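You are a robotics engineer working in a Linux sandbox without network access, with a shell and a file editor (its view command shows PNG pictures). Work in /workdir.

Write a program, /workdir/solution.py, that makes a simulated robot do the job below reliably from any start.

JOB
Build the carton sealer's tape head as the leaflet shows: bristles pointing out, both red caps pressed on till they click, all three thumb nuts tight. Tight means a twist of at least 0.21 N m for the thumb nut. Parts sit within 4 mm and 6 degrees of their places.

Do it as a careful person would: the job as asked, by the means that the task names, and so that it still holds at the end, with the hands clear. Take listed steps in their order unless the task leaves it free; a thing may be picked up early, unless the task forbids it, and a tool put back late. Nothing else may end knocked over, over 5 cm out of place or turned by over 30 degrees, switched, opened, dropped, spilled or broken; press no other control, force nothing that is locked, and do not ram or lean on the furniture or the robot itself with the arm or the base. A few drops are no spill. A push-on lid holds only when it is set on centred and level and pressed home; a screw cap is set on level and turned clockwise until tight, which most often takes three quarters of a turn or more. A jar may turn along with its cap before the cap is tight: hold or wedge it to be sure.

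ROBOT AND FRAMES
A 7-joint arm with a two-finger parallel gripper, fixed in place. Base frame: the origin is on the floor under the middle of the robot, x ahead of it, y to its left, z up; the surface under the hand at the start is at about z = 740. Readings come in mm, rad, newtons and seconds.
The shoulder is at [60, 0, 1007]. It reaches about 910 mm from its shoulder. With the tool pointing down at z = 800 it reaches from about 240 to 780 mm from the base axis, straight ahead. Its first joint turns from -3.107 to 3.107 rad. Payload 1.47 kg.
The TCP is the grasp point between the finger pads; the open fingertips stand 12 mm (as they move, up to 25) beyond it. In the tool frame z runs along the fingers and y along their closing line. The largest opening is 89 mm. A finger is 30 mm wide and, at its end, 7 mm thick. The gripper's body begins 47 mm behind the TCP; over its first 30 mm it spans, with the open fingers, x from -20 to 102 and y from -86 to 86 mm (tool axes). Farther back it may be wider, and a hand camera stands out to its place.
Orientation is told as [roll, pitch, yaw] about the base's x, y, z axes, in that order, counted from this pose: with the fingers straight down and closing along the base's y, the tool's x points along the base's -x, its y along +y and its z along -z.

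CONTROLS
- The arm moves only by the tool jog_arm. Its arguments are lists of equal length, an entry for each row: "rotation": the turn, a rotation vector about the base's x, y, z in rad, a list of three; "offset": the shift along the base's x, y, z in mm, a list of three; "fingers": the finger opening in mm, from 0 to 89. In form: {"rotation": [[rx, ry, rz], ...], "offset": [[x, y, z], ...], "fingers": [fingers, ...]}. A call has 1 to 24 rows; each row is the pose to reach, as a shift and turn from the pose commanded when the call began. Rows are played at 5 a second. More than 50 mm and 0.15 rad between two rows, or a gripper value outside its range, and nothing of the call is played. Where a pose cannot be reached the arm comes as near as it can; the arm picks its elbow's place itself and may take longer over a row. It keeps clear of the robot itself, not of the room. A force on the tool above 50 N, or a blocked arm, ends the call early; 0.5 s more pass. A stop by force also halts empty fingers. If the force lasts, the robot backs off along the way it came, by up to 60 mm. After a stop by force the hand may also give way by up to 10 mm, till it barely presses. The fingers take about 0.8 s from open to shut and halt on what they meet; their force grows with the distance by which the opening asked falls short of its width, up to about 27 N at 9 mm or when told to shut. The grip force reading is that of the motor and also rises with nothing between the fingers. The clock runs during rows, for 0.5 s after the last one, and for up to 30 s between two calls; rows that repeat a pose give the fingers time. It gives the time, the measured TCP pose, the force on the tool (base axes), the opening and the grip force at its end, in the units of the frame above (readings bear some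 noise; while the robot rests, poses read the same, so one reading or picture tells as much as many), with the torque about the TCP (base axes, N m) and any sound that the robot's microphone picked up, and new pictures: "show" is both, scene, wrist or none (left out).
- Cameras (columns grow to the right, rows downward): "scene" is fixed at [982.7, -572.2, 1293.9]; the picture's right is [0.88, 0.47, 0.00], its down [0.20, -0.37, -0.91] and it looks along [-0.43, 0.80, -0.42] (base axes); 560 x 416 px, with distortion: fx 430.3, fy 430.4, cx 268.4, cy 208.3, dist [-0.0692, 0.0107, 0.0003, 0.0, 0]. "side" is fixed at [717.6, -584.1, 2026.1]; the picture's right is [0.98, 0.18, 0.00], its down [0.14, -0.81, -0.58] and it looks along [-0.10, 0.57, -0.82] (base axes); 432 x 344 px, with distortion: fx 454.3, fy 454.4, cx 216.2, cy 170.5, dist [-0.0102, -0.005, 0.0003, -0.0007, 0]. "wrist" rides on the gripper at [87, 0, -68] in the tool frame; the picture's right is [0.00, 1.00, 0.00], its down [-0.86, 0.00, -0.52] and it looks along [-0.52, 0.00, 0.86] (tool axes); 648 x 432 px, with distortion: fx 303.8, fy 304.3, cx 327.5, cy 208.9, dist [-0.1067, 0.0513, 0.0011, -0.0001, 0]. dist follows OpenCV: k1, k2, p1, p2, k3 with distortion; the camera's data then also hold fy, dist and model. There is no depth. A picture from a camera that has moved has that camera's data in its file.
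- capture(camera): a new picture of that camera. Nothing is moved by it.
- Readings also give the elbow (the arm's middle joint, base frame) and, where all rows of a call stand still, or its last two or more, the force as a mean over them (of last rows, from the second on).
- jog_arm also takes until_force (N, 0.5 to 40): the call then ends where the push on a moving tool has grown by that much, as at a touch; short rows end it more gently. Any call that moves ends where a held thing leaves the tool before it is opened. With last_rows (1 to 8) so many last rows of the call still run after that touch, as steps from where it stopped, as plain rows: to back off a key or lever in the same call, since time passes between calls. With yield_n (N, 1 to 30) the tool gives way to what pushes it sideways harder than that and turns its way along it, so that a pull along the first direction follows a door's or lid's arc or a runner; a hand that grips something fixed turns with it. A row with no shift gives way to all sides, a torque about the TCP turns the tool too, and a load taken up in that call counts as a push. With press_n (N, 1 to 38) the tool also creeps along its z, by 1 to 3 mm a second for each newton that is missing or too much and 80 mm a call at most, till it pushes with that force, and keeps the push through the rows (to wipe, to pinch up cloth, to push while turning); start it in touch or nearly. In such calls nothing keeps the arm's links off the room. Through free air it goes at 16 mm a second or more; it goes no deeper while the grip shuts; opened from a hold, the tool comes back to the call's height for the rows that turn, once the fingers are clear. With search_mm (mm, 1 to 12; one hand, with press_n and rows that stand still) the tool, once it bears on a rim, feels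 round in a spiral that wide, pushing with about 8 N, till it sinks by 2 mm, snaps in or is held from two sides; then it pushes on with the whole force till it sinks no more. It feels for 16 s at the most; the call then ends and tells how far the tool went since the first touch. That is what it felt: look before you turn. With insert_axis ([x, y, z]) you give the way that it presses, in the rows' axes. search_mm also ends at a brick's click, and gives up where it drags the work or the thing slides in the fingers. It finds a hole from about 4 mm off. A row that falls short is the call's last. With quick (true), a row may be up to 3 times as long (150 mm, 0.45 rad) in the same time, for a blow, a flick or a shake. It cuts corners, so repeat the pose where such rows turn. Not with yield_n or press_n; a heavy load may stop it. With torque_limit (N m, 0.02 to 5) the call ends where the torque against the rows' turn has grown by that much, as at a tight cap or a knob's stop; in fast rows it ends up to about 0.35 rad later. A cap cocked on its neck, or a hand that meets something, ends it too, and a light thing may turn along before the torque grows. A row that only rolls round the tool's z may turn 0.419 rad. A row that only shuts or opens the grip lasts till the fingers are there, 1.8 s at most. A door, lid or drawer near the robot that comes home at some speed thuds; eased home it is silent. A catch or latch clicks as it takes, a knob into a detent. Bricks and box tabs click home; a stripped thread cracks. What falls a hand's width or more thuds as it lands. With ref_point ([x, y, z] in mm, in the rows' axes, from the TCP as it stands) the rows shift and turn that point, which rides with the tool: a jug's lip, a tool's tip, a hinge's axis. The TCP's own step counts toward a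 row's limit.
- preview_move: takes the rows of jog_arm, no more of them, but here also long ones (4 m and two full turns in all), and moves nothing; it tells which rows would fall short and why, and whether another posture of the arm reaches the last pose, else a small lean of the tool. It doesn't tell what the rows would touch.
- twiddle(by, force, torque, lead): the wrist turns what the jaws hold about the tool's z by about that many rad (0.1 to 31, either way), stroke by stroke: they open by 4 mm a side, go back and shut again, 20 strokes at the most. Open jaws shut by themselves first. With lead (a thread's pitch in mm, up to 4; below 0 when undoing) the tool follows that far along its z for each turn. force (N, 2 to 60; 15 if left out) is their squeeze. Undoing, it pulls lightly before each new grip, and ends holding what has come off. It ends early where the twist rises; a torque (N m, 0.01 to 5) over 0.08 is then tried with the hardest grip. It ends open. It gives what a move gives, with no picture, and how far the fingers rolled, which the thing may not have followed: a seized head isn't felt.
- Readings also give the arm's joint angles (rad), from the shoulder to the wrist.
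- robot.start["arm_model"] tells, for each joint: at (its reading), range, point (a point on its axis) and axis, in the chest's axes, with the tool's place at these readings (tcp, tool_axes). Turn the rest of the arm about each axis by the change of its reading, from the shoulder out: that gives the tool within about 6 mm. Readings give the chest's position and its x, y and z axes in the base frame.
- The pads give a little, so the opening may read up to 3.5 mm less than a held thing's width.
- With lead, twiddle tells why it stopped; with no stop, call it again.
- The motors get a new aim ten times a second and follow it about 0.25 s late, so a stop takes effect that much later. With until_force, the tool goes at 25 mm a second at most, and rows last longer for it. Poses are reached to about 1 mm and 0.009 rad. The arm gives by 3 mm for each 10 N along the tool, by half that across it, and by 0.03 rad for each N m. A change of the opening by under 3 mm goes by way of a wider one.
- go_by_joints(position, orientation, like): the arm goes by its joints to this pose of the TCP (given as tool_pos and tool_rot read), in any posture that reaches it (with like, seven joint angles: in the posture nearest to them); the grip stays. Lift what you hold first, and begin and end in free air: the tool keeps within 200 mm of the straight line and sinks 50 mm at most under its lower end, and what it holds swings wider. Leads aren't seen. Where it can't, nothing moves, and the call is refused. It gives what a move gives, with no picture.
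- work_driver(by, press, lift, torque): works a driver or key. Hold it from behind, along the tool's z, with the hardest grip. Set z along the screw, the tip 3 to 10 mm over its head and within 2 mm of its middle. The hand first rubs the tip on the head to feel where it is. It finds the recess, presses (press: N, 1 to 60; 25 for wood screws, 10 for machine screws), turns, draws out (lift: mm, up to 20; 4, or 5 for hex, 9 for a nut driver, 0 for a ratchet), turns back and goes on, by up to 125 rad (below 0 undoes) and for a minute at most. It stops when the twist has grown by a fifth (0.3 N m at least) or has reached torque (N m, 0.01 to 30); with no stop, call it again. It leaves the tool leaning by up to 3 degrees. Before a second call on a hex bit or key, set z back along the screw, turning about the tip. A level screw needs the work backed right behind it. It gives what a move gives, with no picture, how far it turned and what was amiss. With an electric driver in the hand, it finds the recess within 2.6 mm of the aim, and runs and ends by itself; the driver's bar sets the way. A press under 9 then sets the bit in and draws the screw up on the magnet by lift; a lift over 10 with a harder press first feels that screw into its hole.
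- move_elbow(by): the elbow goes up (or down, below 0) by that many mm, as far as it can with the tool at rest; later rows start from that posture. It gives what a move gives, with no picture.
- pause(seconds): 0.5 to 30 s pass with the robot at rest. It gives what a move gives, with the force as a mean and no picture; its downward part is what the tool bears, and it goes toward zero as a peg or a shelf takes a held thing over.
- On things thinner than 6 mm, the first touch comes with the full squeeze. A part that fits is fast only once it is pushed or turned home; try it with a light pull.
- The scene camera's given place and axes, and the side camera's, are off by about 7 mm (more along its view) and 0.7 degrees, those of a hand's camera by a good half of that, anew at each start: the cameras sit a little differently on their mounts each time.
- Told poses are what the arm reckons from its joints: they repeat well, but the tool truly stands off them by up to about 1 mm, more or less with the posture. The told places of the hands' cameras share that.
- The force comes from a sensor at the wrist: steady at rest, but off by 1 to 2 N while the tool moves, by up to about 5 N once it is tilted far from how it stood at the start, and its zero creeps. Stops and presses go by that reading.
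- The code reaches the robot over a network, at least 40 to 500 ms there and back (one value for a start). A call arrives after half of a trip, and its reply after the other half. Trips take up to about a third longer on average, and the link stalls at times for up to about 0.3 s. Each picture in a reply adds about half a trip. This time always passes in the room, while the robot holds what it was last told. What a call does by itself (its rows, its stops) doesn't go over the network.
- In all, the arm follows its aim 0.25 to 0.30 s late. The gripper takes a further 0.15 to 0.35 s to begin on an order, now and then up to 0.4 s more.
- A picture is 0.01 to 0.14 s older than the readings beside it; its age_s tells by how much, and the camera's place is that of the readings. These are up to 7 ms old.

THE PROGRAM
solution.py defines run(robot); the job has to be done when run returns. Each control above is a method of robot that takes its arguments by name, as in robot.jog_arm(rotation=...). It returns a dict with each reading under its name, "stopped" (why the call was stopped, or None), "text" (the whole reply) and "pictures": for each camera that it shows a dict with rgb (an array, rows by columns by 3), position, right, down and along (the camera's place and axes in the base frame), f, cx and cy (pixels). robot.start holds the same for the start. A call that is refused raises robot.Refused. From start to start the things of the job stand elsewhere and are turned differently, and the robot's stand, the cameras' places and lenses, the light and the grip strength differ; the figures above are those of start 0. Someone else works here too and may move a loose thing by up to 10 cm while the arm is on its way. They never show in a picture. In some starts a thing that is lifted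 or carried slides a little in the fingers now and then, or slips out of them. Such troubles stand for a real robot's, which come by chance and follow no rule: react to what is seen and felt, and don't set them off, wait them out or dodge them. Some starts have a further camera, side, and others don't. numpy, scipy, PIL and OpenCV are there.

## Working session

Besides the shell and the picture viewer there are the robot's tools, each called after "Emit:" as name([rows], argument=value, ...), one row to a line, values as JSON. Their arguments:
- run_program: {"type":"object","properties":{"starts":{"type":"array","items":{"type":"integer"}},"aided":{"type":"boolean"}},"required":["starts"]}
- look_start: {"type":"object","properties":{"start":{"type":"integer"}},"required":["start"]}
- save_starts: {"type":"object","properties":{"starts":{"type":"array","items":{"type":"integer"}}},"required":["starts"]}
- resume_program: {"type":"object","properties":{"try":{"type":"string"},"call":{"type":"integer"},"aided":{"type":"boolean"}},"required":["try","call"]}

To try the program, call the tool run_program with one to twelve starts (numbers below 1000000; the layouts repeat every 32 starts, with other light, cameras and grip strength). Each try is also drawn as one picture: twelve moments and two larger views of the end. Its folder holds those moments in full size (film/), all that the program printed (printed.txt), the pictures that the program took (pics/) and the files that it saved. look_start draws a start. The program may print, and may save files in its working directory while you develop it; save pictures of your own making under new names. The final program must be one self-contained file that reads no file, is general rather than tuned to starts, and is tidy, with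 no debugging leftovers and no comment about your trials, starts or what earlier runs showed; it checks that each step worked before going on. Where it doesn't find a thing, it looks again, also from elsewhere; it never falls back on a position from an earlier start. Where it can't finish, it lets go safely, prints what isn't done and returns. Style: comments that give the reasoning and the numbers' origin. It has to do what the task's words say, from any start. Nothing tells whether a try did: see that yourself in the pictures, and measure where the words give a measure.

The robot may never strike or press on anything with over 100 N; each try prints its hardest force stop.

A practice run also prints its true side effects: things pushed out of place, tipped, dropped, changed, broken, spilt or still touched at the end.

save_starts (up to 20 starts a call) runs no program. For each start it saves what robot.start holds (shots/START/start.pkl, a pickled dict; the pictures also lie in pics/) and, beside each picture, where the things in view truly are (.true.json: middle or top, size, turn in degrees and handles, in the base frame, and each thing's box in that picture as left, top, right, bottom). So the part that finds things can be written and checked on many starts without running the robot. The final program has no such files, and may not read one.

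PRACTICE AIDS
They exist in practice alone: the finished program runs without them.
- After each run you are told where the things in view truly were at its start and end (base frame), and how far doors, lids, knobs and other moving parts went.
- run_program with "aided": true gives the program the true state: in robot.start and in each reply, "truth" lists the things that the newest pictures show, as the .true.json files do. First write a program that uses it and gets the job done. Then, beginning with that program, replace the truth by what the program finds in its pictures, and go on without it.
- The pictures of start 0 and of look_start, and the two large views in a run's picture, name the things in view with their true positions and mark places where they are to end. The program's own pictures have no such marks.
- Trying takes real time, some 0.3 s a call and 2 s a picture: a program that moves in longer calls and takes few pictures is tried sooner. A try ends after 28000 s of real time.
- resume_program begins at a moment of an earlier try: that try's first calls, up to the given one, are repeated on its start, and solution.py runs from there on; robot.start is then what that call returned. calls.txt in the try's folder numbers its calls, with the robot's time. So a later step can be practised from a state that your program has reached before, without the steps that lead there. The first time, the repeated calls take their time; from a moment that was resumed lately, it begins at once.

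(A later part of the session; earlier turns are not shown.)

```bash
cd /workdir && cat src/c_vision.py src/d_search.py
```

```text
# ----------------------------------------------------------------------------------------
# The hand, in the tool frame.
# ----------------------------------------------------------------------------------------

OPEN = 89.0
# The wrist camera's place and axes (right, down, along) from the data sheet.
MOUNT = pose((87, 0, -68), unit(np.array([[0, 1, 0], [-0.856, 0, -0.517], [-0.517, 0, 0.856]])).T)


def tip_z(opening):
    """How far the fingertips stand beyond the TCP: they swing on 55 mm links, which gives
    the data sheet's 12 mm when open and 25 mm at most."""
    return 11.6 - 42.0 + np.sqrt(55.0 ** 2 - (35.5 - (OPEN - opening) / 2) ** 2)


@functools.lru_cache(maxsize=None)
def finger_solids(opening):
    """Each finger: a pad 7 mm thick with a narrower rib behind it that runs up into the
    linkage. Rows: half width, distance out from the pad's face, height above the tip."""
    pad = [(15.5, 0, 0), (15.5, 7.3, 0), (15.5, 0, 39), (15.5, 7.3, 39)]
    rib = [(15.5, 7.3, 1), (7.5, 13.5, 6), (7.5, 32, 58), (7.5, 42, 88), (15, 17, 46), (15, 4, 46), (15, 4, 88)]
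    return [Block([(x * half, side * (opening / 2 + out), tip_z(opening) - up) for half, out, up in rows for x in (-1, 1)])
            for rows in (pad, rib) for side in (-1, 1)]


# Behind the fingers, from the data sheet and the scene camera's pictures: the gripper's body,
# the camera on its stalk, the tab opposite, and the wrist.
BODY = [Block([(x * wide, y * 52, z) for wide, z in ((20, -47), (40, -150)) for x in (-1, 1) for y in (-1, 1)]),
        box(30, 112, -16, 16, -135, -64), box(-60, -30, -8, 8, -128, -86), box(-46, 46, -46, 46, -295, -150)]


# ----------------------------------------------------------------------------------------
# Pictures. Only the wrist camera resolves the half millimetre that the fits need.
# ----------------------------------------------------------------------------------------

MAT_TINT = np.array([0.76, 1.0, 0.87])  # colour of the bench's mat beside neutral grey


class View:
    """One wrist picture. The camera's true mount replaces the told one."""

    def __init__(self, picture, opening, camera):
        self.rgb = np.asarray(picture["rgb"], np.float32)
        self.size = np.array(self.rgb.shape[1::-1])
        self.focal = np.array([picture["f"], picture.get("fy", picture["f"])])
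        self.centre = np.array([picture["cx"], picture["cy"]])
        self.dist = np.asarray(picture.get("dist", np.zeros(5)), float)
        axes = np.array([picture["right"], picture["down"], picture["along"]]).T
        self.hand = pose(picture["position"], Rotation.from_matrix(axes).as_matrix()) @ inv(MOUNT)
        self.fingers, self.camera = finger_solids(round(opening)), camera

    @property
    def T(self):
        return self.hand @ self.camera.mount

    def project(self, points):
        """Pixels of base-frame points; those far outside the picture stay far outside."""
        local = apply(inv(self.T), points)
        xy = local[..., :2] / np.maximum(local[..., 2:], 1.0)
        xy /= np.maximum(np.linalg.norm(xy, axis=-1, keepdims=True) / 20, 1)
        r2 = np.minimum((xy ** 2).sum(-1, keepdims=True), 2.0)
        k1, k2, p1, p2, k3 = self.dist
        skew = 2 * xy @ np.array([[p2], [p1]])
        return (xy * (1 + r2 * (k1 + r2 * (k2 + r2 * k3)) + skew) + r2 * [p2, p1]) * self.focal + self.centre

    def inside(self, pixels, margin):
        return ((pixels > margin) & (pixels < self.size - 1 - margin)).all(-1)

    def shows(self, points):
        return self.inside(self.project(points), 0).any()

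    def silhouette(self, solids, T, grow=0):
        mask = np.zeros(self.rgb.shape[:2], np.uint8)
        for solid in solids:
            fill_hull(mask, self.project(apply(T, solid.hull)), 1)
        return grown(mask, grow) > 0

    def colours(self):
        """The colour class of each pixel. The mat sets the white balance and the brightness."""
        rgb = cv2.GaussianBlur(self.rgb, (0, 0), 0.8) * self.camera.balance.astype(np.float32)
        hue, saturation, value = cv2.split(cv2.cvtColor(rgb, cv2.COLOR_RGB2HSV))
        red, green, blue = cv2.split(rgb + 2)
        mat = (green > 1.12 * red) & (green > 0.95 * blue) & (hue > 85)
        value = value / (np.median(value[mat]) if mat.mean() > 0.03 else self.camera.mat_level)
        return np.select(
            [(saturation > 0.42) & (hue > 195) & (hue < 250) & (value > 0.2),
             (saturation > 0.55) & ((hue < 6) | (hue > 330)) & (value > 0.25),
             (saturation > 0.62) & (hue < 20) & (value > 0.25),
             (saturation > 0.62) & (hue > 34) & (hue < 85) & (value > 0.2),
             (saturation > 0.30) & (hue > 42) & (hue < 85) & (value > 0.35),
             (saturation > 0.28) & (hue > 15) & (hue <= 42) & (value > 0.35),
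             (saturation > 0.30) & ((hue <= 15) | (hue > 330)) & (value > 0.6),
             mat & (value > 0.5),
             value < 0.68],
            [BLUE, RED, ORANGE, YELLOW, YELLOW, WOOD, RED, MAT, BLACK], PALE).astype(np.uint8)

    def colours_past_fingers(self):
        return np.where(self.silhouette(self.fingers, self.hand, self.camera.finger_margin), UNSEEN, self.colours)

    def visible_edges(self, thing, others):
        """The thing's edge samples that nothing hides: points, pixels and normals in the picture."""
        eye = self.T[:3, 3]
        own_eye = apply(inv(thing.T), eye)
        solids = thing.shape.solids
        edges = np.vstack([thing.shape.edges] + [s.contour(own_eye) for s in solids if isinstance(s, Cylinder)])
        points, ahead = apply(thing.T, edges[:, :3]), apply(thing.T, edges[:, :3] + 0.1 * edges[:, 3:])
        keep = self.inside(self.project(points), 6)
        screens = [(solids, thing.T, -0.15), (self.fingers, self.hand, 0.8)]
        screens += [(other.shape.solids, other.T, 0.7) for other in others if may_hide(other, thing, eye)]
        for screen, T, grow in screens:
            keep[keep] = ~hidden_by(screen, T, eye, points[keep], grow)
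        pixels = self.project(points[keep])
        return points[keep], pixels, unit(self.project(ahead[keep]) - pixels)[:, ::-1] * [1, -1]

    def find_edges(self, pixels, normals, reach):
        """For each sample, the offset along its normal to the likeliest colour step within
        reach, and how steep that step is (levels per pixel)."""
        offsets = np.arange(-reach - 1.5, reach + 1.51, 0.5)
        across = pixels[:, None] + offsets[:, None] * normals[:, None]
        along = (normals[:, ::-1] * [1, -1])[:, None]
        profile = sum(cv2.remap(self.rgb, (across + k * along).astype(np.float32), None, cv2.INTER_CUBIC,
                                borderMode=cv2.BORDER_REPLICATE) for k in (-1, 0, 1)) / 3
        slope = np.linalg.norm(profile[:, 4:] - profile[:, :-4], axis=2) / 2
        before, here, after = slope[:, :-2], slope[:, 1:-1], slope[:, 2:]
        offsets = offsets[3:-3]
        merit = ((here >= before) & (here > after)) * np.sqrt(here) * np.exp(-(offsets / reach) ** 2)
        best = np.arange(len(pixels)), merit.argmax(1)
        a, b, c, found = before[best], here[best], after[best], merit[best] > 0
        return offsets[best[1]] + found * 0.25 * (a - c) / np.minimum(a - 2 * b + c, -1e-6), found * b


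class Camera:
    """What is learnt about the wrist camera at this start."""

    def __init__(self):
        self.mount = MOUNT
        self.finger_margin = 20  # px: 6 mm of error in the mount, seen from 90 mm
        self.balance, self.mat_level = np.ones(3), 100.0

    def learn_colours(self, views):
        pixels = np.vstack([cv2.blur(view.rgb, (5, 5))[::4, ::4].reshape(-1, 3) for view in views])
        red, green, blue = pixels.T
        mat = np.median(pixels[(2 * green > 1.15 * (red + blue)) & (green > 1.05 * red) & (green > 40)], axis=0)
        self.balance, self.mat_level = MAT_TINT * mat[1] / mat, mat[1]


def fill_hull(image, pixels, value):
    cv2.fillConvexPoly(image, cv2.convexHull(np.round(pixels * 8).astype(np.int32)), value, shift=3)


def grown(mask, by):
    return cv2.dilate(mask.astype(np.uint8), cv2.getStructuringElement(cv2.MORPH_ELLIPSE, (2 * by + 1,) * 2))


def may_hide(screen, thing, eye):
    """Whether the spheres round two things overlap as the eye sees them."""
    a, b = screen.middle - eye, thing.middle - eye
    spread = sum(np.arcsin(min(1, t.shape.radius / norm(d))) for t, d in ((screen, a), (thing, b)))
    return screen is not thing and np.arccos(np.clip(unit(a) @ unit(b), -1, 1)) < spread


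# ----------------------------------------------------------------------------------------
# Fine poses: a model's edges are pulled onto the picture's edges by least squares.
# ----------------------------------------------------------------------------------------

EDGE_NOISE = 1.0  # px; five times one sample's scatter, as neighbouring samples err together


def edge_equations(view, thing, others, reach):
    """Weighted offsets of the edges in one view, their derivatives by the thing's twist, and
    for each sample whether a clear edge lies within a pixel of it."""
    points, pixels, normals = view.visible_edges(thing, others)
    if len(points) < 4:
        return np.zeros((0, 6)), np.zeros(0), np.zeros(0, bool)
    offset, slope = view.find_edges(pixels, normals, reach)
    weight = np.sqrt((slope > 3) * np.minimum(slope / 15, 1) / (1 + (4 * offset / reach) ** 2)) / EDGE_NOISE
    by_shift = np.stack([((view.project(points + 0.01 * e) - pixels) * normals).sum(1) / 0.01 for e in np.eye(3)], 1)
    jacobian = np.c_[by_shift, np.cross(points - thing.T[:3, 3], by_shift)]
    return jacobian * weight[:, None], offset * weight, (slope > 3) & (np.abs(offset) < 1)


def fit(thing, views, others, doubt, axes=np.eye(3), reaches=(6, 4, 2.5, 2, 2)):
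    """Refines thing.T. doubt: how far it may be off at the outset, along and about the given
    axes. Returns the share of the edge samples that were found."""
    first, turn = thing.T, np.kron(np.eye(2), axes)
    prior = turn @ np.diag(1 / np.square(doubt)) @ turn.T
    found = []
    for reach in reaches:
        J, offsets, found = (np.concatenate(rows) for rows in zip(*[edge_equations(v, thing, others, reach) for v in views]))
        thing.T = nudged(thing.T, np.linalg.solve(J.T @ J + prior, J.T @ offsets - prior @ twist_between(first, thing.T)))
    return found.sum() / max(len(found), 25)


def slide(thing, view, others, span, axes=(X, Y), toll=0.0):
    """Shifts the thing by up to span along two axes to where its edges meet the most contrast.
    That brings it within the few pixels from which fit() finds its way. toll: the share of
    contrast that each mm of shift has to gain."""
    points, _, normals = view.visible_edges(thing, others)
    if len(points) < 4:
        return
    step = 2.5 * norm(thing.middle - view.T[:3, 3]) / view.focal[0]  # 2.5 px
    steps = step * np.arange(-int(span / step), int(span / step) + 1)
    shifts = (steps[:, None, None] * axes[0] + steps[None, :, None] * axes[1]).reshape(-1, 3)
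    every = 1 + len(points) // 300
    pixels, normals = view.project(points[::every] + shifts[:, None]).astype(np.float32), normals[::every]
    smooth = cv2.GaussianBlur(view.rgb, (0, 0), 1.0)
    ahead, behind = (cv2.remap(smooth, pixels + np.float32(k * normals), None, cv2.INTER_LINEAR,
                               borderMode=cv2.BORDER_REPLICATE) for k in (1.5, -1.5))
    contrast = np.sqrt(np.minimum(np.linalg.norm(ahead - behind, axis=2), 40)).mean(1)
    thing.T = shifted(thing.T, shifts[(contrast * (1 - toll * np.linalg.norm(shifts, axis=1))).argmax()])


def calibrate(camera, plate, views):
    """Finds the camera's true mount from views all round the side plate: with the right mount
    they all show the plate in one place, flat on the bench. Returns whether they then do."""
    sightings = {}
    for view in views:
        seen = Thing(PLATE, plate.T)
        slide(seen, view, [], 26)  # twice the mount's error, at three times its stated size
        if fit(seen, [view], [], (10, 10, 10, 0.015, 0.015, 0.05), reaches=(12, 10, 8, 6, 4, 3, 2, 2, 2)) > 0.7:
            sightings[view] = inv(view.T) @ seen.T
    if len(sightings) < 3:
        return False
    level = pose((*plate.T[:2, 3], BENCH), heading(plate.T[:, 0]) * Z)
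    # A sighting scatters by 0.4 mm and 1.5 mrad from 200 mm away, and more from farther off.
    scatter = np.outer([norm(seen[:3, 3]) / 200 for seen in sightings.values()], [0.4] * 3 + [0.0015] * 3)
    stated = np.array([4, 4, 10] + [0.007] * 3)  # the mount's error by the data sheet

    def misfits(x):
        plate.T, camera.mount = nudged(level, np.r_[x[:2], 0, 0, 0, x[2]]), MOUNT @ pose(x[3:6], x[6:])
        return np.array([twist_between(plate.T, view.T @ seen) for view, seen in sightings.items()]) / scatter

    best = least_squares(lambda x: np.r_[misfits(x).ravel(), x[3:] / stated], np.zeros(9), x_scale="jac", loss="soft_l1")
    camera.finger_margin = 4
    return (np.abs(misfits(best.x)[:, :3]).max(1) < 3).sum() > 0.7 * len(views)


# ----------------------------------------------------------------------------------------
# Rough poses: a model's silhouette is slid over the colour classes of several views.
# ----------------------------------------------------------------------------------------

SHOULDER = np.array([60.0, 0.0, 1007.0])  # from the data sheet
CELL = 4.0                                # mm in the bench's map: a quarter of the narrowest part
MAP = np.stack(np.meshgrid(np.arange(-300, 1300, CELL), np.arange(-1100, 1100, CELL), indexing="ij"), -1)
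MAP_RADIUS = np.linalg.norm(MAP - SHOULDER[:2], axis=2)
FIXTURES = [LEAFLET, BIN, BOARD]
# All that is to be found, the large things first, as they would pass for small ones of their
# colour. Shapes that look alike are in one group and compete for each patch.
INVENTORY = [[LEAFLET], [BIN], [PLATE, COVER], [BOARD], [ARM] * 2, [BRUSH], [LINK], [RUBBER] * 2 + [CAP] * 2,
             [BRASS] + [NUT] * 3, [GUIDE] * 2, [SPACER] * 3]
FOUND = 0.58  # least rating of a find; a thing in plain view rates 0.7 to 0.95


def cell_of(point):
    return tuple(np.clip(np.round((point[:2] - MAP[0, 0]) / CELL).astype(int), 0, np.array(MAP.shape[:2]) - 1))


class Search:
    """Looks for things in some views. What is known is blanked out of them."""

    def __init__(self, views, known=()):
        self.views, self.known = views, []
        self.colours = [view.colours_past_fingers() for view in views]
        self.pixels = {}
        for thing in known:
            self.accept(thing)

    def accept(self, thing):
        self.known.append(thing)
        for view, colours in zip(self.views, self.colours):
            blank = view.silhouette(thing.shape.solids, thing.T, 8 if thing.shape is BIN else 2)
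            if thing.shape is not LEAFLET:  # whose print has every colour
                blank[blank] = np.isin(colours[blank], thing.shape.colours + [BLACK, PALE] * (thing.shape is not BOARD))
            colours[blank] = UNSEEN

    def share(self, classes, height):
        """Map of the share of the views that show one of these classes at that height; nan
        where none shows anything."""
        if height not in self.pixels:
            points = np.dstack([MAP[::5, ::5] + 2 * CELL, np.full(MAP[::5, ::5].shape[:2], BENCH + height)])
            self.pixels[height] = [cv2.resize(view.project(points).astype(np.float32), None, fx=5, fy=5) for view in self.views]
        seen = np.array([cv2.remap(c, p, None, cv2.INTER_NEAREST) for c, p in zip(self.colours, self.pixels[height])])
        count = (seen != UNSEEN).sum(0)
        return np.isin(np.arange(WOOD + 1), classes)[seen].sum(0) / np.where(count, count, np.nan)

    def bench(self):
        """Map of the bench top: the hull of the large stretches of mat."""
        labels, count = ndimage.label(ndimage.binary_opening(self.share([MAT], 0) > 0.5, iterations=3))
        sizes = np.bincount(labels.ravel())[1:]
        hull = np.zeros(labels.shape, np.uint8)
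        if count:
            fill_hull(hull, np.argwhere(np.isin(labels, 1 + np.flatnonzero(sizes > 0.05 * sizes.max())))[:, ::-1], 1)
        return hull > 0

    def spots(self, shape, region, level):
        """Places in the region where there is enough of the shape's colour, the best first."""
        share = np.nan_to_num(self.share(shape.colours[:1], level + (7 if shape.height < 35 or shape.radius > 60 else 20)))
        width = np.ptp(shape.solids[0].hull[:, :2], axis=0).min() / CELL
        share = cv2.GaussianBlur(share * region, (0, 0), width / 4)
        spots = []
        while share.max() > 0.25 and len(spots) < 14:
            row, column = np.unravel_index(share.argmax(), share.shape)
            spots.append(MAP[row, column])
            cv2.circle(share, (int(column), int(row)), int(max(0.8 * shape.radius, 20) / CELL), 0, -1)
        return spots

    def match(self, shape, rest, spot):
        """The best pose of a shape in one way of resting near a spot. Views and silhouettes
        are thrown onto a level plane, where a shift of the thing shifts its silhouette."""
        cell = max(1.5, shape.radius / 22)
        level = BENCH + min(apply(rest, shape.solids[0].hull.mean(0))[2], rest[2, 3] + 40)
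        half, play = int(1.5 * shape.radius / cell) + 3, int(0.9 * shape.radius / cell)
        steps = cell * np.arange(-half - play, half + play + 1)
        plane = np.stack(np.meshgrid(spot[0] + steps, spot[1] + steps, level), -1)[:, :, 0]
        tiles = [(view.T[:3, 3], cv2.remap(colours, view.project(plane).astype(np.float32), None, cv2.INTER_NEAREST))
                 for view, colours in zip(self.views, self.colours) if view.shows(plane[half:-half:play - 1, half:-half:play - 1])]
        tiles.sort(key=lambda tile: -np.isin(tile[1][half:-half, half:-half], shape.colours).sum())
        layers = [(eye, [np.isin(tile, c).astype(np.float32) for c in (shape.colours, [BLACK], range(1, WOOD + 1))])
                  for eye, tile in tiles[:4]]
        turns = 1 if shape.round and abs(rest[2, 2]) > 0.9 else 18 if shape in (*TUBES, LINK, BOARD) else 36
        best = (-np.inf, None)
        for yaw in np.radians(10) * np.arange(turns if layers else 0):
            T = pose(turn=yaw * Z) @ rest
            T = shifted(T, np.r_[spot - apply(T, shape.middle)[:2], BENCH])
            gain = 0
            for eye, (own, black, seen) in layers:
                drawn = np.zeros((2 * half + 1,) * 2, np.uint8)
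                for solid in shape.painted:
                    rays = apply(T, solid.hull) - eye
                    flat = eye[:2] + rays[:, :2] * (level - eye[2]) / np.minimum(rays[:, 2:], -20)
                    fill_hull(drawn, (flat - spot) / cell + half, 1 if solid.colour in shape.colours else 2)
                ring = grown(drawn > 0, 2) - (drawn > 0)
                for layer, template in ((own, 2.0 * (drawn == 1) + (drawn == 2) - 0.7 * ring),
                                        (black, 2.0 * (drawn == 2)), (seen, -1.0 * (drawn > 0))):
                    if template.any():
                        gain = gain + cv2.matchTemplate(layer, template.astype(np.float32), cv2.TM_CCORR)
            if np.ndim(gain) and gain.max() > best[0]:
                row, column = np.unravel_index(gain.argmax(), gain.shape)
                best = (gain.max(), shifted(T, (cell * (column - play), cell * (row - play), 0)))
        return best[1]

    def likeness(self, thing):
        """How well the thing's silhouette is filled with its colour, less what spills over;
        nan unless some view shows most of it."""
        counts, most = np.zeros(4), 0.0
        for view, colours in zip(self.views, self.colours):
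            pixels = view.project(apply(thing.T, thing.shape.skin[::7]))
            inside = view.inside(pixels, 0)
            if inside.any():
                (left, top), (right, bottom) = np.maximum(pixels.min(0) - 12, 0).astype(int), (pixels.max(0) + 12).astype(int)
                body, colours = (a[top:bottom, left:right] for a in (view.silhouette(thing.shape.painted, thing.T), colours))
                ring = (grown(body, 4) > grown(body, 1)) & (colours != UNSEEN)
                inner = colours[body & (colours != UNSEEN)]
                filled = np.isin(inner, thing.shape.colours).sum()
                if BLACK not in thing.shape.colours:  # bores, bristles and the knob are dark
                    filled += min((inner == BLACK).sum(), 0.25 * filled)
                counts += [filled, len(inner), np.isin(colours[ring], thing.shape.colours).sum(), ring.sum()]
                most = max(most, inside.mean() * len(inner) / max(body.sum(), 1))
        if most < (0.15 if thing.shape in FIXTURES else 0.55):
            return np.nan
        return counts[0] / counts[1] - 0.5 * counts[2] / max(counts[3], 1)

    def settle(self, thing, leaning=False):
        """Fits a roughly placed thing to the edges and rates the result, 1 being perfect."""
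        if thing.shape is BIN:  # its model is only an envelope
            return self.likeness(thing)
        views = [view for view in self.views if view.shows(apply(thing.T, thing.shape.hull))]
        reaches = [r for r in (30, 30, 20, 20, 14, 10, 7, 5, 3, 2, 2) if r <= 5 + thing.shape.radius / 10]
        return 0.5 * (fit(thing, views, self.known, resting_doubt(thing, leaning), reaches=reaches) + self.likeness(thing))

    def supported(self, thing):
        """A roller or spacer stands higher than the bench just where the peg board is."""
        if thing.shape not in TUBES or lean(thing.T) > 0.5:
            return True
        return any(overlap(thing, t) for t in self.known if t.shape is BOARD) == (thing.T[2, 3] > BENCH + 1)

    def candidates(self, shape, region, fallen):
        """Rated poses. What has fallen may lie any way up, on other things, or leaning on them."""
        for level in (0, BOARD_HEIGHT, REST_HEIGHT, COVER_TOP) if fallen else shape.levels:
            rests = shape.rests if fallen or shape in TUBES and not level else shape.rests[:1]
            for spot, rest in itertools.product(self.spots(shape, region, level), rests):
                thing = Thing(shape, self.match(shape, shifted(rest, level * Z), spot))
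                if thing.T is None or not (shape in FIXTURES or region[cell_of(thing.middle)]) or not self.likeness(thing) > 0.35:
                    continue
                if fallen or self.supported(thing):
                    yield self.settle(thing), thing
                if fallen:
                    leaning = Thing(shape, thing.T)
                    yield self.settle(leaning, True) - 0.05, leaning  # more freedom always fits a little better

    def find(self, wanted, region, fallen=()):
        """Finds up to one thing for each shape in the list. Each round of finds is blanked out,
        so that fainter spots get their turn."""
        rated = [pair for shape in dict.fromkeys(wanted) for pair in self.candidates(shape, region, shape in fallen)]
        found, wanted = [], list(wanted)
        for rating, thing in sorted((pair for pair in rated if pair[0] > FOUND), key=lambda pair: -pair[0]):
            clash = pierces if thing.shape in fallen else collide
            if thing.shape in wanted and self.likeness(thing) > 0.3 and not any(clash(thing, t) for t in self.known):
                thing.rating = rating  #DEV
                wanted.remove(thing.shape)
                found.append(thing)
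                self.accept(thing)
        self.rated = rated  #DEV
        return found + self.find(wanted, region, fallen) if found and wanted else found


def resting_doubt(thing, leaning=False):
    """A thing at rest can only be shifted and turned on the bench, unless it leans on something,
    as the cover plate often does on its wooden rest."""
    return (10, 10, 15, 0.3, 0.3, 0.2) if leaning or thing.shape is COVER else (10, 10, 0.05, 1e-4, 1e-4, 0.2)


def overlap(a, b):
    """Whether two things' bodies overlap as seen from above: no direction parts them."""
    directions = circle(0, 0, 0, 12)[:, :3] / 12
    one, other = (apply(t.T, t.shape.solids[0].hull) @ directions.T for t in (a, b))
    return (one.max(0) - other.min(0)).min() > 3


def collide(a, b):
    """Whether two finds rule each other out. As laid out, only the peg board has things on it."""
    return overlap(a, b) and BOARD not in (a.shape, b.shape)


def pierces(a, b):
    """The same for a part that has fallen, and may lie on anything."""
    points = apply(inv(b.T) @ a.T, np.vstack([a.shape.skin, a.shape.solids[0].hull.mean(0)]))
    return any(solid.distance(points).min() < -3.5 for solid in b.shape.solids)
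```

```bash
cd /workdir && cat src/e_scene.py src/f_hand.py src/g_plan.py
```

```text
# ----------------------------------------------------------------------------------------
# What is where.
# ----------------------------------------------------------------------------------------

class Scene:
    def __init__(self):
        self.things = []
        self.fallen = set()  # the shapes of which a part has fallen
        self.top, self.mat, self.wood = (np.zeros(MAP.shape[:2], bool) for _ in range(3))

    def all(self, shape):
        return [thing for thing in self.things if thing.shape is shape]

    def loose(self, shape):
        return [thing for thing in self.all(shape) if not thing.mounted]

    def missing(self, group):
        return [shape for shape in dict.fromkeys(group) for _ in range(group.count(shape) - len(self.all(shape)))]

    def forget(self, thing):
        if thing in self.things:
            self.things.remove(thing)

    def update(self, views):
        """Checks the loose parts that these views show, since someone may have moved them, and
        looks for whatever is missing."""
        for thing in [t for t in self.things if not t.mounted and t.shape not in FIXTURES]:
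            if any(view.inside(view.project(thing.middle), 20) for view in views):
                screens = [t for t in self.things if any(may_hide(t, thing, view.T[:3, 3]) for view in views)]
                search = Search(views, screens)
                likeness = search.likeness(thing)
                if likeness < 0.55 and not (likeness > 0.2 and search.settle(thing) > 0.7):
                    show("  gone:", thing.shape.name, thing.middle.round(), round(likeness, 2))  #DEV
                    self.forget(thing)
        search = Search(views, self.things)
        if len(views) > 1:
            self.top |= search.bench()
        inner = ndimage.binary_erosion(self.top, iterations=2)
        for group in INVENTORY:
            # One view tells neither how a fallen part lies nor where a large fixture stands.
            if self.missing(group) and (len(views) > 1 or not {*FIXTURES, *self.fallen} & set(self.missing(group))):
                region = inner if group[0] in FIXTURES else inner & (MAP_RADIUS < 1000)
                found = search.find(self.missing(group), region, self.fallen)
                self.things += found
                show("  found:", [(t.shape.name[:7], *t.middle.round().astype(int).tolist(), round(float(t.rating), 2)) for t in found])  #DEV
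        for known, share in ((self.mat, search.share([MAT], 0)), (self.wood, search.share([WOOD], REST_HEIGHT))):
            known[~np.isnan(share)] = share[~np.isnan(share)] > 0.5

    def obstacles(self, but=None):
        """Points on everything that the hand could hit. The wooden rests are taken 3 mm low, as
        the fingertips have to come within 1 mm of them for the link bar."""
        rests = MAP[ndimage.binary_opening(self.wood & self.top, np.ones((2, 2)))]
        return np.vstack([np.c_[rests, np.full(len(rests), BENCH + z)] for z in (REST_HEIGHT / 2, REST_HEIGHT - 3)]
                         + [apply(t.T, t.shape.skin) for t in self.things if t is not but])

    def free_spots(self, thing):
        """The roomiest places on the bare mat within easy reach."""
        taken = (~ndimage.binary_closing(self.mat, iterations=2) | ~self.top).astype(np.uint8)
        for other in [thing] + [t for t in self.things if t is not thing]:
            cells = (apply(other.T, other.shape.hull)[:, :2] - MAP[0, 0]) / CELL
            fill_hull(taken, cells[:, ::-1], int(other is not thing))
        room = ndimage.distance_transform_edt(taken == 0) * (MAP_RADIUS > 330) * (MAP_RADIUS < 660)
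        spots = []
        while len(spots) < 3 and CELL * room.max() > 0.6 * thing.shape.radius + 15:
            spots.append(MAP[np.unravel_index(room.argmax(), room.shape)])
            room[np.linalg.norm(MAP - spots[-1], axis=2) < 120] = 0
        return spots


def clearance(T, opening, points, load=None):
    """How far the hand at T, with a load given as (shape, pose in the tool frame), stays from
    the points and from the bench, up to 30 mm."""
    local = apply(inv(T), points[np.abs(points - apply(T, -100 * Z)).max(1) < 260])
    gaps = [30.0, min(apply(T, solid.hull)[:, 2].min() for solid in BODY) - BENCH]
    for solid in finger_solids(round(opening)) + BODY:
        near = local[((local > solid.hull.min(0) - 30) & (local < solid.hull.max(0) + 30)).all(1)]
        gaps.append(solid.distance(near).min(initial=30))
    if load:
        gaps.append(load[0].bounds.distance(apply(inv(load[1]), local)).min(initial=30))
    return min(gaps)


# ----------------------------------------------------------------------------------------
# The arm.
# ----------------------------------------------------------------------------------------

# From the robot's arm model: the wrist lies 247 mm behind the TCP and 76 mm to the shoulder's
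# side of the tool's axis, and gets at most 649 mm from the shoulder.
WRIST_BACK, WRIST_ASIDE, STRETCH = 247.0, 76.0, 649.0
MAX_ROLL = 2.55              # the last joint ends at 3.05 rad; the elbow's drift takes the rest
ROW_MM, ROW_RAD = 45, 0.135  # nine tenths of what a row may be


class Trouble(Exception):
    """A step did not work. The message says what was seen or felt."""


def polar(T):
    """A tool pose as bearing, distance and height from the shoulder, lean (two numbers) and
    roll. At roll 0 the camera is on the far side and the last joint in mid-range."""
    offset = T[:3, 3] - SHOULDER
    R = pose(turn=-heading(offset) * Z)[:3, :3] @ T[:3, :3]
    tilt = unit(np.cross(Z, -R[:, 2])) * np.arccos(np.clip(-R[2, 2], -1, 1))
    roll = heading(pose(turn=-tilt)[:3, :3] @ R[:, 0])
    return np.array([heading(offset), norm(offset[:2]), T[2, 3], tilt[0], tilt[1], roll])


def unpolar(bearing, distance, height, tilt_x=0.0, tilt_y=0.0, roll=0.0):
    return (pose((*SHOULDER[:2], 0), bearing * Z) @ pose((distance, 0, height), (tilt_x, tilt_y, 0))
            @ pose(turn=(roll + np.pi) * Z) @ pose(turn=TOOL_DOWN))


def slack(T):
    """How many mm the arm is short of being stretched straight, with the tool at T."""
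    x, y, z = apply(inv(T), SHOULDER)
    return STRETCH - np.hypot(np.hypot(x, y) - WRIST_ASIDE, z + WRIST_BACK)


def within_reach(T, spare=6):
    """T, drawn toward the shoulder as far as the arm needs."""
    while slack(T) < spare:
        T = shifted(T, 4 * unit((SHOULDER - T[:3, 3]) * [1, 1, 0]))
    return T


def eased(way, row_mm=ROW_MM):
    """Poses for the rows along way(0..1), with a gentle first and last row."""
    rates = 12 * np.array([twist_between(way(t), way(t + 1 / 12)) for t in np.arange(12) / 12])
    rows = max(np.linalg.norm(rates[:, :3], axis=1).max() / row_mm, np.linalg.norm(rates[:, 3:], axis=1).max() / ROW_RAD)
    shares = np.cumsum([0.4] + [1] * int(np.ceil(rows - 0.8)) + [0.4] if rows > 0.4 else [1])
    return [way(share / shares[-1]) for share in shares]


def straight(A, B, row_mm=ROW_MM):
    twist = twist_between(A, B)
    return eased(lambda t: nudged(A, t * twist), row_mm)


def swing(A, B):
    """Round the shoulder, so that the roll never passes the last joint's end."""
    a, b = polar(A), polar(B)
    return eased(lambda t: unpolar(*(a + t * (b - a))))


def alike(A, B, mm, rad):
    twist = twist_between(A, B)
    return norm(twist[:3]) < mm and norm(twist[3:]) < rad


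class Hand:
    """Moves the tool and keeps track of its pose T. The told pose is rounded to the joints'
    encoder steps, about 1 mm, so the pose that was aimed at is kept as long as they agree."""

    def __init__(self, robot):
        self.robot, self.camera, self.fingers, self.sounds = robot, Camera(), OPEN, ""
        self.note(robot.start)

    def note(self, reply, aim=None):
        """Takes in a reply. Returns whether the tool got to its aim."""
        self.reply, self.opening, self.stopped = reply, reply["opening"], reply.get("stopped") or ""
        self.force = np.array(reply["ft_force"])  #DEV
        told = pose(reply["tool_pos"], Rotation.from_euler("xyz", reply["tool_rot"]).as_matrix() @ TOOL_DOWN)
        self.sounds += str(reply.get("heard") or "")
        arrived = aim is not None and not self.stopped and alike(told, aim, 8, 0.04)
        self.T = aim if arrived and alike(told, aim, 2, 0.015) else told
        return arrived

    def play(self, poses, fingers=None, **options):
        """Moves through the poses, a row each, and returns whether it got to the last."""
        fingers = [float(opening) for opening in fingers or [self.fingers] * len(poses)]
        self.fingers = fingers[-1]
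        for first in range(0, len(poses), 24):
            rows = np.array([twist_between(self.T, T) for T in poses[first:first + 24]])
            reply = self.robot.jog_arm(offset=rows[:, :3].tolist(), rotation=rows[:, 3:].tolist(),
                                       fingers=fingers[first:first + 24], **options)
            if not self.note(reply, poses[first + len(rows) - 1]):
                return False
        return True

    def move(self, T, row_mm=ROW_MM, **options):
        return self.play(straight(self.T, T, row_mm), **options)

    def set_fingers(self, opening):
        self.play([self.T], [opening])

    def look(self):
        view = View(self.robot.capture(camera="wrist")["pictures"]["wrist"], self.opening, self.camera)
        self.T = view.hand  # the camera's place is told more finely than the tool's
        return view

    def go_elbow_up(self, T):
        """Goes to T by the joints, into the posture that polar() reckons with."""
        bearing, *_, roll = polar(T)
        angles = Rotation.from_matrix(T[:3, :3] @ TOOL_DOWN).as_euler("xyz")
        try:
            return self.note(self.robot.go_by_joints(position=T[:3, 3].tolist(), orientation=angles.tolist(),
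                                                     like=[bearing, 0, 0, 2.1, 0, 1, -roll]), T)
        except self.robot.Refused:
            return False


# ----------------------------------------------------------------------------------------
# Grips.
# ----------------------------------------------------------------------------------------

# spot: where the pads bite. width: the part's width there. depth: how far the fingertips go
# past the spot. across: the closing line, or None on a round section.
Hold = collections.namedtuple("Hold", "spot width depth across", defaults=[None])
HOLDS = {
    ARM: [Hold((0, 0, 48), 22, 12)],
    # Only near its ends do the fingers fit between the pins and hubs round the link bar's seat.
    LINK: [Hold((x, 0, 3.4), 15.8, 2.4, Y) for x in (-67, 67)],
    # Across its thickness the brush is held by one end, beside the bristles.
    BRUSH: [Hold((0, 0, 50), 43.8, 10, X), Hold((0, 0, 30), 60, 5, Z)] + [Hold((x, 0, 46), 14, 12, Y) for x in (-26, 26)],
    RUBBER: [Hold((0, 0, 38), 36, 12)],
    CAP: [Hold((0, 0, 8), 17.8, 5)],
    GUIDE: [Hold((0, 0, 42), 22, 12)],
    BRASS: [Hold((0, 0, 42), 25.4, 12)],
    SPACER: [Hold((0, 0, 51), 17.7, 11)],
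    COVER: [Hold((0, 47.5, 22.5), 21.6, 11)],
    NUT: [Hold((0, 0, 10), 29.2, 3.5)],
}
TURNS = np.radians(np.arange(0, 360, 15))
TILTS = np.radians([0] + [side * tilt for tilt in (2.5, 5, 12, 25, 35, 45, 55, 62) for side in (1, -1)])
LET_GO = 6.0  # the fingers open by this much to let go, clear of the pads' 3.5 mm of give
LIFT = 28.0   # a part is drawn straight up by this much, which takes it off a peg of the board

# upright: the part's pose, chosen among its flips. pick, put: the tool's poses. goal: where
# the part is then. opening: of the fingers on their way in.
Plan = collections.namedtuple("Plan", "hold upright pick put goal opening")


def grips(thing):
    """All the ways to take a thing, as (hold, its pose, the tool's pose)."""
    floor = apply(thing.T, thing.shape.hull)[:, 2].min()
    for T in [thing.T @ flip for flip in thing.shape.flips if (thing.T @ flip)[2, 2] > -0.5] or [thing.T]:
        standing = abs(T[2, 2]) > 0.8
        for hold in HOLDS[thing.shape]:
            spot = apply(T, hold.spot)
            if hold.across is not None:
                lines = [side * T[:3, :3] @ hold.across for side in (-1, 1)]
            elif standing:
                lines = [unit(np.cross(T[:3, 2], (np.cos(a), np.sin(a), 0))) for a in heading(spot - SHOULDER) + TURNS]
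            else:
                lines = [unit(np.cross(T[:3, 2], side * Z)) for side in (-1, 1)]
            for y, tilt in itertools.product([line_ for line_ in lines if abs(line_[2]) < 0.35], TILTS):
                z = pose(turn=tilt * y)[:3, :3] @ (-np.sign(T[2, 2]) * T[:3, 2] if standing else unit(y[2] * y - Z))
                x = np.cross(y, z)
                # A leaning pad bites with its low corner, which stays 1 mm above the thing's underside.
                aside = np.clip(-20 * x[2], -11, 11) if spot[2] - floor < 20 else -8 * x[2]
                depth = min(hold.depth, (spot[2] - floor - 1 - (15.5 - abs(aside)) * abs(x[2])) / max(-z[2], 0.1))
                if depth > min(3, hold.depth - 0.1):
                    yield hold, T, pose(spot, np.c_[x, y, z]) @ pose((-aside, 0, depth - tip_z(hold.width)))


def strain(T, rise=LIFT):
    """How awkward a tool pose is for the arm, there and so many mm above; inf if too much."""
    _, distance, _, sideways, inward, roll = polar(T)
    least = min(slack(T), slack(shifted(T, rise * Z)))
    if least < 3 or abs(roll) + 0.9 * abs(sideways) > MAX_ROLL or distance + WRIST_BACK * np.sin(inward) < 185 or inward > 0.8:
        return np.inf
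    return 0.1 * roll ** 2 + 5 * sideways ** 2 + 3 * abs(inward) + 12 / least


def plan_move(thing, goals, points, hand, rise=LIFT, most_tilt=np.inf):
    """The easiest way to bring a thing to one of the goals in a single grip, or None. It comes
    down on the goal from rise above. most_tilt bounds the angle between fingers and thing."""
    known = {}

    def crowding(T, opening):
        key = (T.round(1) + 0.0).tobytes(), opening
        if key not in known:
            gap = min(clearance(T, opening, points), clearance(T @ pose(-35 * Z), opening, points))
            known[key] = 12 / (gap + 1.5) if gap > 0.5 else np.inf
        return known[key]

    options, own = [], apply(thing.T, thing.shape.skin)
    for hold, upright, pick in grips(thing):
        held = inv(pick) @ upright
        # Weight that hangs beside the grip should bear on a pad's face, not twist between the pads.
        lever = abs(held[0, :3] @ ((thing.shape.middle - hold.spot) * [1, 1, 0]))
        cost = strain(pick) + 0.2 * abs(polar(pick)[5] - polar(hand)[5]) + lever / 18
        if cost < np.inf and np.pi - lean(held) < most_tilt and clearance(pick, hold.width + LET_GO, own) > 0.5:
            for goal in goals:
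                put = goal @ inv(held)
                options.append((cost + strain(put, rise) + 0.2 * abs(polar(put)[5] - polar(pick)[5]), hold, upright, pick, put, goal))
    best = (np.inf, None)
    for cost, hold, upright, pick, put, goal in sorted(options, key=lambda option: option[0]):
        if cost >= best[0]:
            break
        cost += crowding(shifted(put, drop_of(thing.shape) * Z), hold.width + LET_GO)
        for spare, risk in ((18, 0), (8, 1)):
            if cost < best[0] and cost + risk + crowding(pick, hold.width + spare) < best[0]:
                best = (cost + risk + crowding(pick, hold.width + spare), Plan(hold, upright, pick, put, goal, hold.width + spare))
    return best[1]


def drop_of(shape):
    """How far above its seat a part is let go. The link bar slides the last of the way down its
    pins by itself, as a finger would otherwise open against a stop pin."""
    return 5.0 if shape is LINK else 0.0
```

```bash
cd /workdir && sed -n 1,240p src/h_job.py
```

```text
# ----------------------------------------------------------------------------------------
# The job.
# ----------------------------------------------------------------------------------------

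# place: the part's pose on the side plate, or on the swing arm with the number given as
# carrier. entry: how far above that its underside meets the top of its pin.
Seat = collections.namedtuple("Seat", "shape place entry carrier", defaults=[None])
ARM_PLACES = [pose((42 * side, 10.5, DECK), (side * ARM_SPREAD - np.pi / 2) * Z) for side in (-1, 1)]
CAP_LEVEL = 59.0  # on its arm, once it has clicked
SEATS = [  # in the leaflet's order
    *(Seat(ARM, place, PIN_TOP - DECK) for place in ARM_PLACES),
    Seat(LINK, pose((0, -33.8, DECK + ARM_THICKNESS)), LINK_PIN_TOP - ARM_THICKNESS),
    Seat(BRUSH, pose((0, -51.5, DECK)), BRUSH_PIN_TOP - DECK),
    *(Seat(RUBBER, pose((AXLE_X, 0, ARM_THICKNESS)), AXLE_TOP - ARM_THICKNESS, arm) for arm in (0, 1)),
    *(Seat(CAP, pose((AXLE_X, 0, CAP_LEVEL)), AXLE_TOP - CAP_LEVEL, arm) for arm in (0, 1)),
    *(Seat(shape, pose((x, 41.5, COLLAR_TOP)), PIN_TOP - COLLAR_TOP) for shape, x in ((GUIDE, -72), (GUIDE, 72), (BRASS, 0))),
    *(Seat(SPACER, pose((*stud, DECK)), STUD_TOP - DECK) for stud in STUDS),
    Seat(COVER, pose(COVER_LEVEL * Z), STUD_TOP - COVER_LEVEL),
    *(Seat(NUT, pose((*stud, COVER_TOP)), STUD_TOP - COVER_TOP) for stud in STUDS),
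]
FASTENERS = (CAP, NUT)
# Two arcs of views from about 370 mm up, which overlap by half and cover all that the arm reaches.
SURVEY = ([unpolar(np.radians(bearing), 570, 1065, 0, -0.63) for bearing in (-55, -20, 15, 50, 85)]
          + [unpolar(np.radians(bearing), 415, 1050, 0, -0.3) for bearing in (88, 52, 15, -22, -58)])
SAFE_HEIGHT = 1060.0  # the fingertips clear the leaflet, the tallest thing on the bench
HOVER = 20.0          # a part arrives this far above its pin, in case it has slid on the way
TOUCH = 4.0           # N; twice the force sensor's error in motion
# A pin's chamfer catches a bore from about 1.4 mm off. After a miss the aim is varied in smaller
# steps, first along the tool's x, which the camera judges worst.
PROBES = [(0, 0), (0, 0), (1.2, 0), (-1.2, 0), (0, 1.2), (0, -1.2), (2.4, 0), (-2.4, 0)]
NEEDED_TWIST, NUT_TWIST = 0.21, 0.3  # N m: what the job asks for, and that with a margin
NUT_PITCH = 1.25                     # M8


class Job:
    def __init__(self, robot):
        self.robot, self.hand, self.scene = robot, Hand(robot), Scene()
        self.plate, self.arms = None, []
        self.load, self.held, self.plan = None, None, None  # what the fingers hold, its pose in them, and how

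    # ---- Moving and looking about

    def travel(self, T, fingers=None):
        """Goes to T over everything in the way, as low as that allows."""
        hand = self.hand
        fingers = hand.fingers if fingers is None else fingers
        points, load = self.scene.obstacles(but=self.load), self.load and (self.load.shape, self.held)
        for height in np.arange(min(hand.T[2, 3], T[2, 3]), max(hand.T[2, 3], SAFE_HEIGHT) + 150, 20):
            A, B = (end if end[2, 3] >= height else within_reach(shifted(end, (height - end[2, 3]) * Z)) for end in (hand.T, T))
            across = swing(A, B)
            if all(clearance(P, max(hand.opening, fingers), points, load) > 15 for P in [A] + across):
                break
        up, down = straight(hand.T, A) if A is not hand.T else [], straight(B, T) if B is not T else []
        if not hand.play(up + across + down, [hand.fingers] * len(up) + [fingers] * len(across + down)):
            raise Trouble(hand.stopped or "the arm fell short on its way")

    def views_from(self, poses):
        """Pictures from the poses, or from as far above them as keeps the hand clear."""
        views, points = [], self.scene.obstacles()
        for T in poses:
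            while clearance(within_reach(T), OPEN, points) < 25:
                T = shifted(T, 20 * Z)
            self.travel(within_reach(T), OPEN)
            views.append(self.hand.look())
        return views

    def views_of_bench(self, aside=0.0):
        """Pictures of the whole bench, with the arm swung aside by so many rad for a second try."""
        poses = [unpolar(*(polar(T) + [aside, 0, 0, 0, 0, 0])) for T in SURVEY]
        self.hand.move(within_reach(shifted(self.hand.T, max(0, SAFE_HEIGHT + 50 - self.hand.T[2, 3]) * Z)))
        self.hand.go_elbow_up(shifted(poses[0], 45 * Z))
        return self.views_from(poses)

    def views_round(self, point):
        """Three pictures of the bench round a point, from places 200 mm apart."""
        bearing, distance = polar(pose(point))[:2]
        near = np.clip(distance, 330, 640)
        tilt = -0.3 - (distance - near) / 450
        return self.views_from([unpolar(bearing + aside / near, near - back, 930, 0, tilt - back / 350)
                                for aside, back in ((-110, 30), (0, 130), (110, 30))])

    def take_stock(self):
        """Finds the side plate, calibrates the camera on it, and then finds all the rest."""
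        hand, scene = self.hand, self.scene
        for aside in (0.0, 0.25, -0.25):
            views = self.views_of_bench(aside)
            hand.camera.learn_colours(views)
            search = Search(views)
            top = search.bench()
            scene.things = search.find([LEAFLET], top) + search.find([PLATE, COVER], top)
            for plate in scene.all(PLATE):
                close = self.views_from([unpolar(*polar(plate.T)[:2], 890, roll=roll + aside) @ pose(10 * X) for roll in (-2, 0, 2)])
                if calibrate(hand.camera, plate, close + [v for v in views if v.inside(v.project(plate.middle), 70)]):
                    self.plate, plate.mounted, scene.things = plate, True, [plate]
                    scene.update(views + close)
                    return
        raise Trouble("the side plate was not found")

    # ---- Taking a part

    def goals(self, seat):
        """The poses that a part may have on its seat, as the head stands now."""
        T = (self.plate if seat.carrier is None else self.arms[seat.carrier]).T @ seat.place
        if seat.shape is LINK:  # the arms have some play, so it goes by their pins
            left, right = (apply(arm.T, (LINK_PIN_X, 0, ARM_THICKNESS)) for arm in self.arms)
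            T = pose((left + right) / 2, heading(right - left) * Z)
        return [pose(T[:3, 3], (polar(T)[0] + turn) * Z) for turn in TURNS] if seat.shape.round else [T]

    def resting_places(self, thing, rest):
        """Poses on the free mat for a part that rests in the given way."""
        poses = [(spot, pose(turn=turn * Z) @ rest) for spot in self.scene.free_spots(thing) for turn in TURNS]
        poses = [shifted(T, np.r_[spot - apply(T, thing.shape.middle)[:2], BENCH]) for spot, T in poses]
        points = self.scene.obstacles(but=thing)
        return [T for T in poses if thing.shape.bounds.distance(apply(inv(T), points)).min() > 8
                and all(self.scene.top[cell_of(corner)] for corner in apply(T, thing.shape.bounds.hull))]

    def stopovers(self, thing, rest):
        """The resting places that bring a part on. With its flat sides facing the shoulder, the
        wrist can take it either way round."""
        across = HOLDS[thing.shape][0].across if lean(rest) < 0.1 else None
        return [T for T in self.resting_places(thing, rest) if not alike(T, thing.T, 100, 0.7)
                and (across is None or abs(np.cos(heading(T[:3, :3] @ across) - polar(T)[0])) > 0.7)]

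    def choose(self, seat):
        """A part for the seat, a plan for it, and whether that leads to the seat. A part that lies
        on its side, stands too far off or faces the wrong way is first stood on a free spot."""
        scene, goals = self.scene, self.goals(seat)
        things = sorted(scene.loose(seat.shape), key=lambda t: (not self.on_pin(t, seat), norm(t.middle - self.hand.T[:3, 3])))
        for thing in things:
            if thing.shape.round and lean(thing.T) < 0.03:
                thing.T = pose(thing.T[:3, 3], polar(thing.T)[0] * Z)
            if plan := plan_move(thing, goals, scene.obstacles(but=thing), self.hand.T, seat.entry + HOVER, self.most_tilt(seat)):
                return thing, plan, True
        for rest, thing in itertools.product(seat.shape.rests[:2], things):
            if plan := plan_move(thing, self.stopovers(thing, rest), scene.obstacles(but=thing), self.hand.T):
                return thing, plan, False
        raise Trouble("the fingers cannot get at it" if things else "none is in sight")

    def most_tilt(self, seat):
        """How far the fingers may lean at a seat. Caps are pressed and nuts turned along them, so
        there they lean only as much as the arm needs to reach."""
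        if seat.shape not in FASTENERS:
            return 0.5
        bearing, distance, height, *_ = polar(self.goals(seat)[0])
        return 0.04 + max(0, 4 - slack(unpolar(bearing, distance, height + 31 + seat.entry + HOVER))) / WRIST_BACK

    def on_pin(self, thing, seat):
        """Whether this is a cap or nut that has begun to go on, and so must not be pulled."""
        x, y, z = (thing.T - self.goals(seat)[0])[:3, 3]
        return seat.shape in FASTENERS and np.hypot(x, y) < 3 and -4 < z < seat.entry - 3.5

    def take(self, seat):
        """Picks a part up. Returns whether it is bound for the seat."""
        hand, scene = self.hand, self.scene
        thing, plan, for_seat = self.choose(seat)
        for _ in range(4):
            # A last look from just above, as it may have been moved while the arm was on its way.
            self.travel(within_reach(plan.pick @ pose(-60 * Z)), plan.opening)
            view, expected = hand.look(), plan.pick
            scene.update([view])
            before = thing.T  #DEV
            if thing in scene.things and fit(thing, [view], scene.things, resting_doubt(thing)) < 0.5:
                scene.forget(thing)
            show("close look", thing in scene.things, twist_between(before, thing.T))  #DEV
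            thing, plan, for_seat = self.choose(seat)
            if norm((plan.pick - expected)[:3, 3]) < 15:
                break
        show("plan", for_seat, polar(plan.pick), polar(plan.put), plan.opening, clearance(plan.pick, plan.opening, self.scene.obstacles(thing)), clearance(shifted(plan.put, drop_of(thing.shape) * Z), plan.hold.width + LET_GO, self.scene.obstacles(thing)))  #DEV
        if plan.opening != hand.fingers or not alike(hand.T, plan.pick @ pose(-60 * Z), 5, 0.05):
            self.travel(within_reach(plan.pick @ pose(-60 * Z)), plan.opening)
        if not hand.play(straight(hand.T, plan.pick @ pose(-40 * Z), 5) + straight(plan.pick @ pose(-40 * Z), plan.pick, 5), until_force=TOUCH + 2):
            if not alike(hand.T, plan.pick, 2.5, 0.03):
                raise Trouble("the fingers met something on their way to it")
        hand.set_fingers(0)
        show("shut", hand.opening, plan.hold.width, hand.reply["finger_force"], hand.force)  #DEV
        if not -3.5 < hand.opening - plan.hold.width < 2:
            raise Trouble(f"the fingers shut to {hand.opening:.0f} mm, not {plan.hold.width:.0f}")
        # While it still rests at a known height, one picture gives its place in the fingers.
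        thing.T = plan.upright
        score = fit(thing, [hand.look()], scene.things, (2, 2, 0.3, 0.006, 0.006, 0.05))
        show("gripped", score, twist_between(plan.upright, thing.T))  #DEV
        self.load, self.held, self.plan = thing, inv(hand.T) @ thing.T, plan
        if not self.on_pin(thing, seat):
            hand.move(shifted(hand.T, LIFT * Z), 15)
            self.check_load()
        return for_seat

    def holding(self):
        return self.load is not None and "left the tool" not in self.hand.stopped and self.hand.opening > self.plan.hold.width - 4

    def check_load(self):
        if not self.holding():
            raise Trouble("it slipped out of the fingers")

    def sight_load(self, view):
        """Finds the held part in a view. A picture tells its distance and lean less well than
        they are known from the bench, so these are only set free once it has slid."""
        thing, axes = self.load, view.hand[:3, :3]
        thing.T = before = view.hand @ self.held
        score = fit(thing, [view], self.scene.things, (0.2, 0.2, 0.2, 0.004, 0.004, 0.01), axes)
        show("  held", score, twist_between(self.held, inv(view.hand) @ thing.T))  #DEV
        if score > 0.7 and alike(before, thing.T, 0.45, 0.012):
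            if thing.shape.radius > 60:  # a long part shows its lean well, and sags
                self.held = inv(view.hand) @ thing.T
            return
        best = (score + 0.06, thing.T)  # more freedom always fits a little better
        bite = view.hand @ pose(apply(self.held, self.plan.hold.spot))
        for turn in np.arange(-7, 8) * 0.11:
            thing.T = bite @ pose(turn=turn * Y) @ inv(bite) @ before
            slide(thing, view, self.scene.things, 12, (axes[:, 0], axes[:, 2]), 0.01)
            score = fit(thing, [view], self.scene.things, (8, 0.5, 8, 0.02, 0.2, 0.05), axes, (8, 6, 4, 3, 2, 2, 2))
            best = max(best, (score + 0.02 * (turn == 0), thing.T), key=lambda pair: pair[0])
        score, thing.T = best
        show("  SLID", score, twist_between(self.held, inv(view.hand) @ thing.T))  #DEV
        if score < 0.5:
            self.hand.note(self.robot.pause(seconds=0.5), self.hand.T)
            self.check_load()
            raise Trouble("it cannot be made out in the fingers")
        self.held = inv(view.hand) @ thing.T

    def let_go(self):
        hand = self.hand
        self.load.T, self.load = hand.T @ self.held, None
        if not hand.fingers:
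            hand.set_fingers(self.plan.hold.width + LET_GO)
        hand.move(hand.T @ pose(-50 * Z), 25)

    def set_down(self, goal):
        self.travel(shifted(goal, 25 * Z) @ inv(self.held))
        self.sight_load(self.hand.look())
        self.lower_to_bench(goal)

    def lower_to_bench(self, goal):
        self.hand.move(shifted(goal, 8 * Z) @ inv(self.held), 10)
        self.hand.move(shifted(goal, -0.5 * Z) @ inv(self.held), 1.5, until_force=TOUCH)
        show("set down", twist_between(goal, self.hand.T @ self.held), self.hand.stopped[:40])  #DEV
        self.check_load()
        self.let_go()
```

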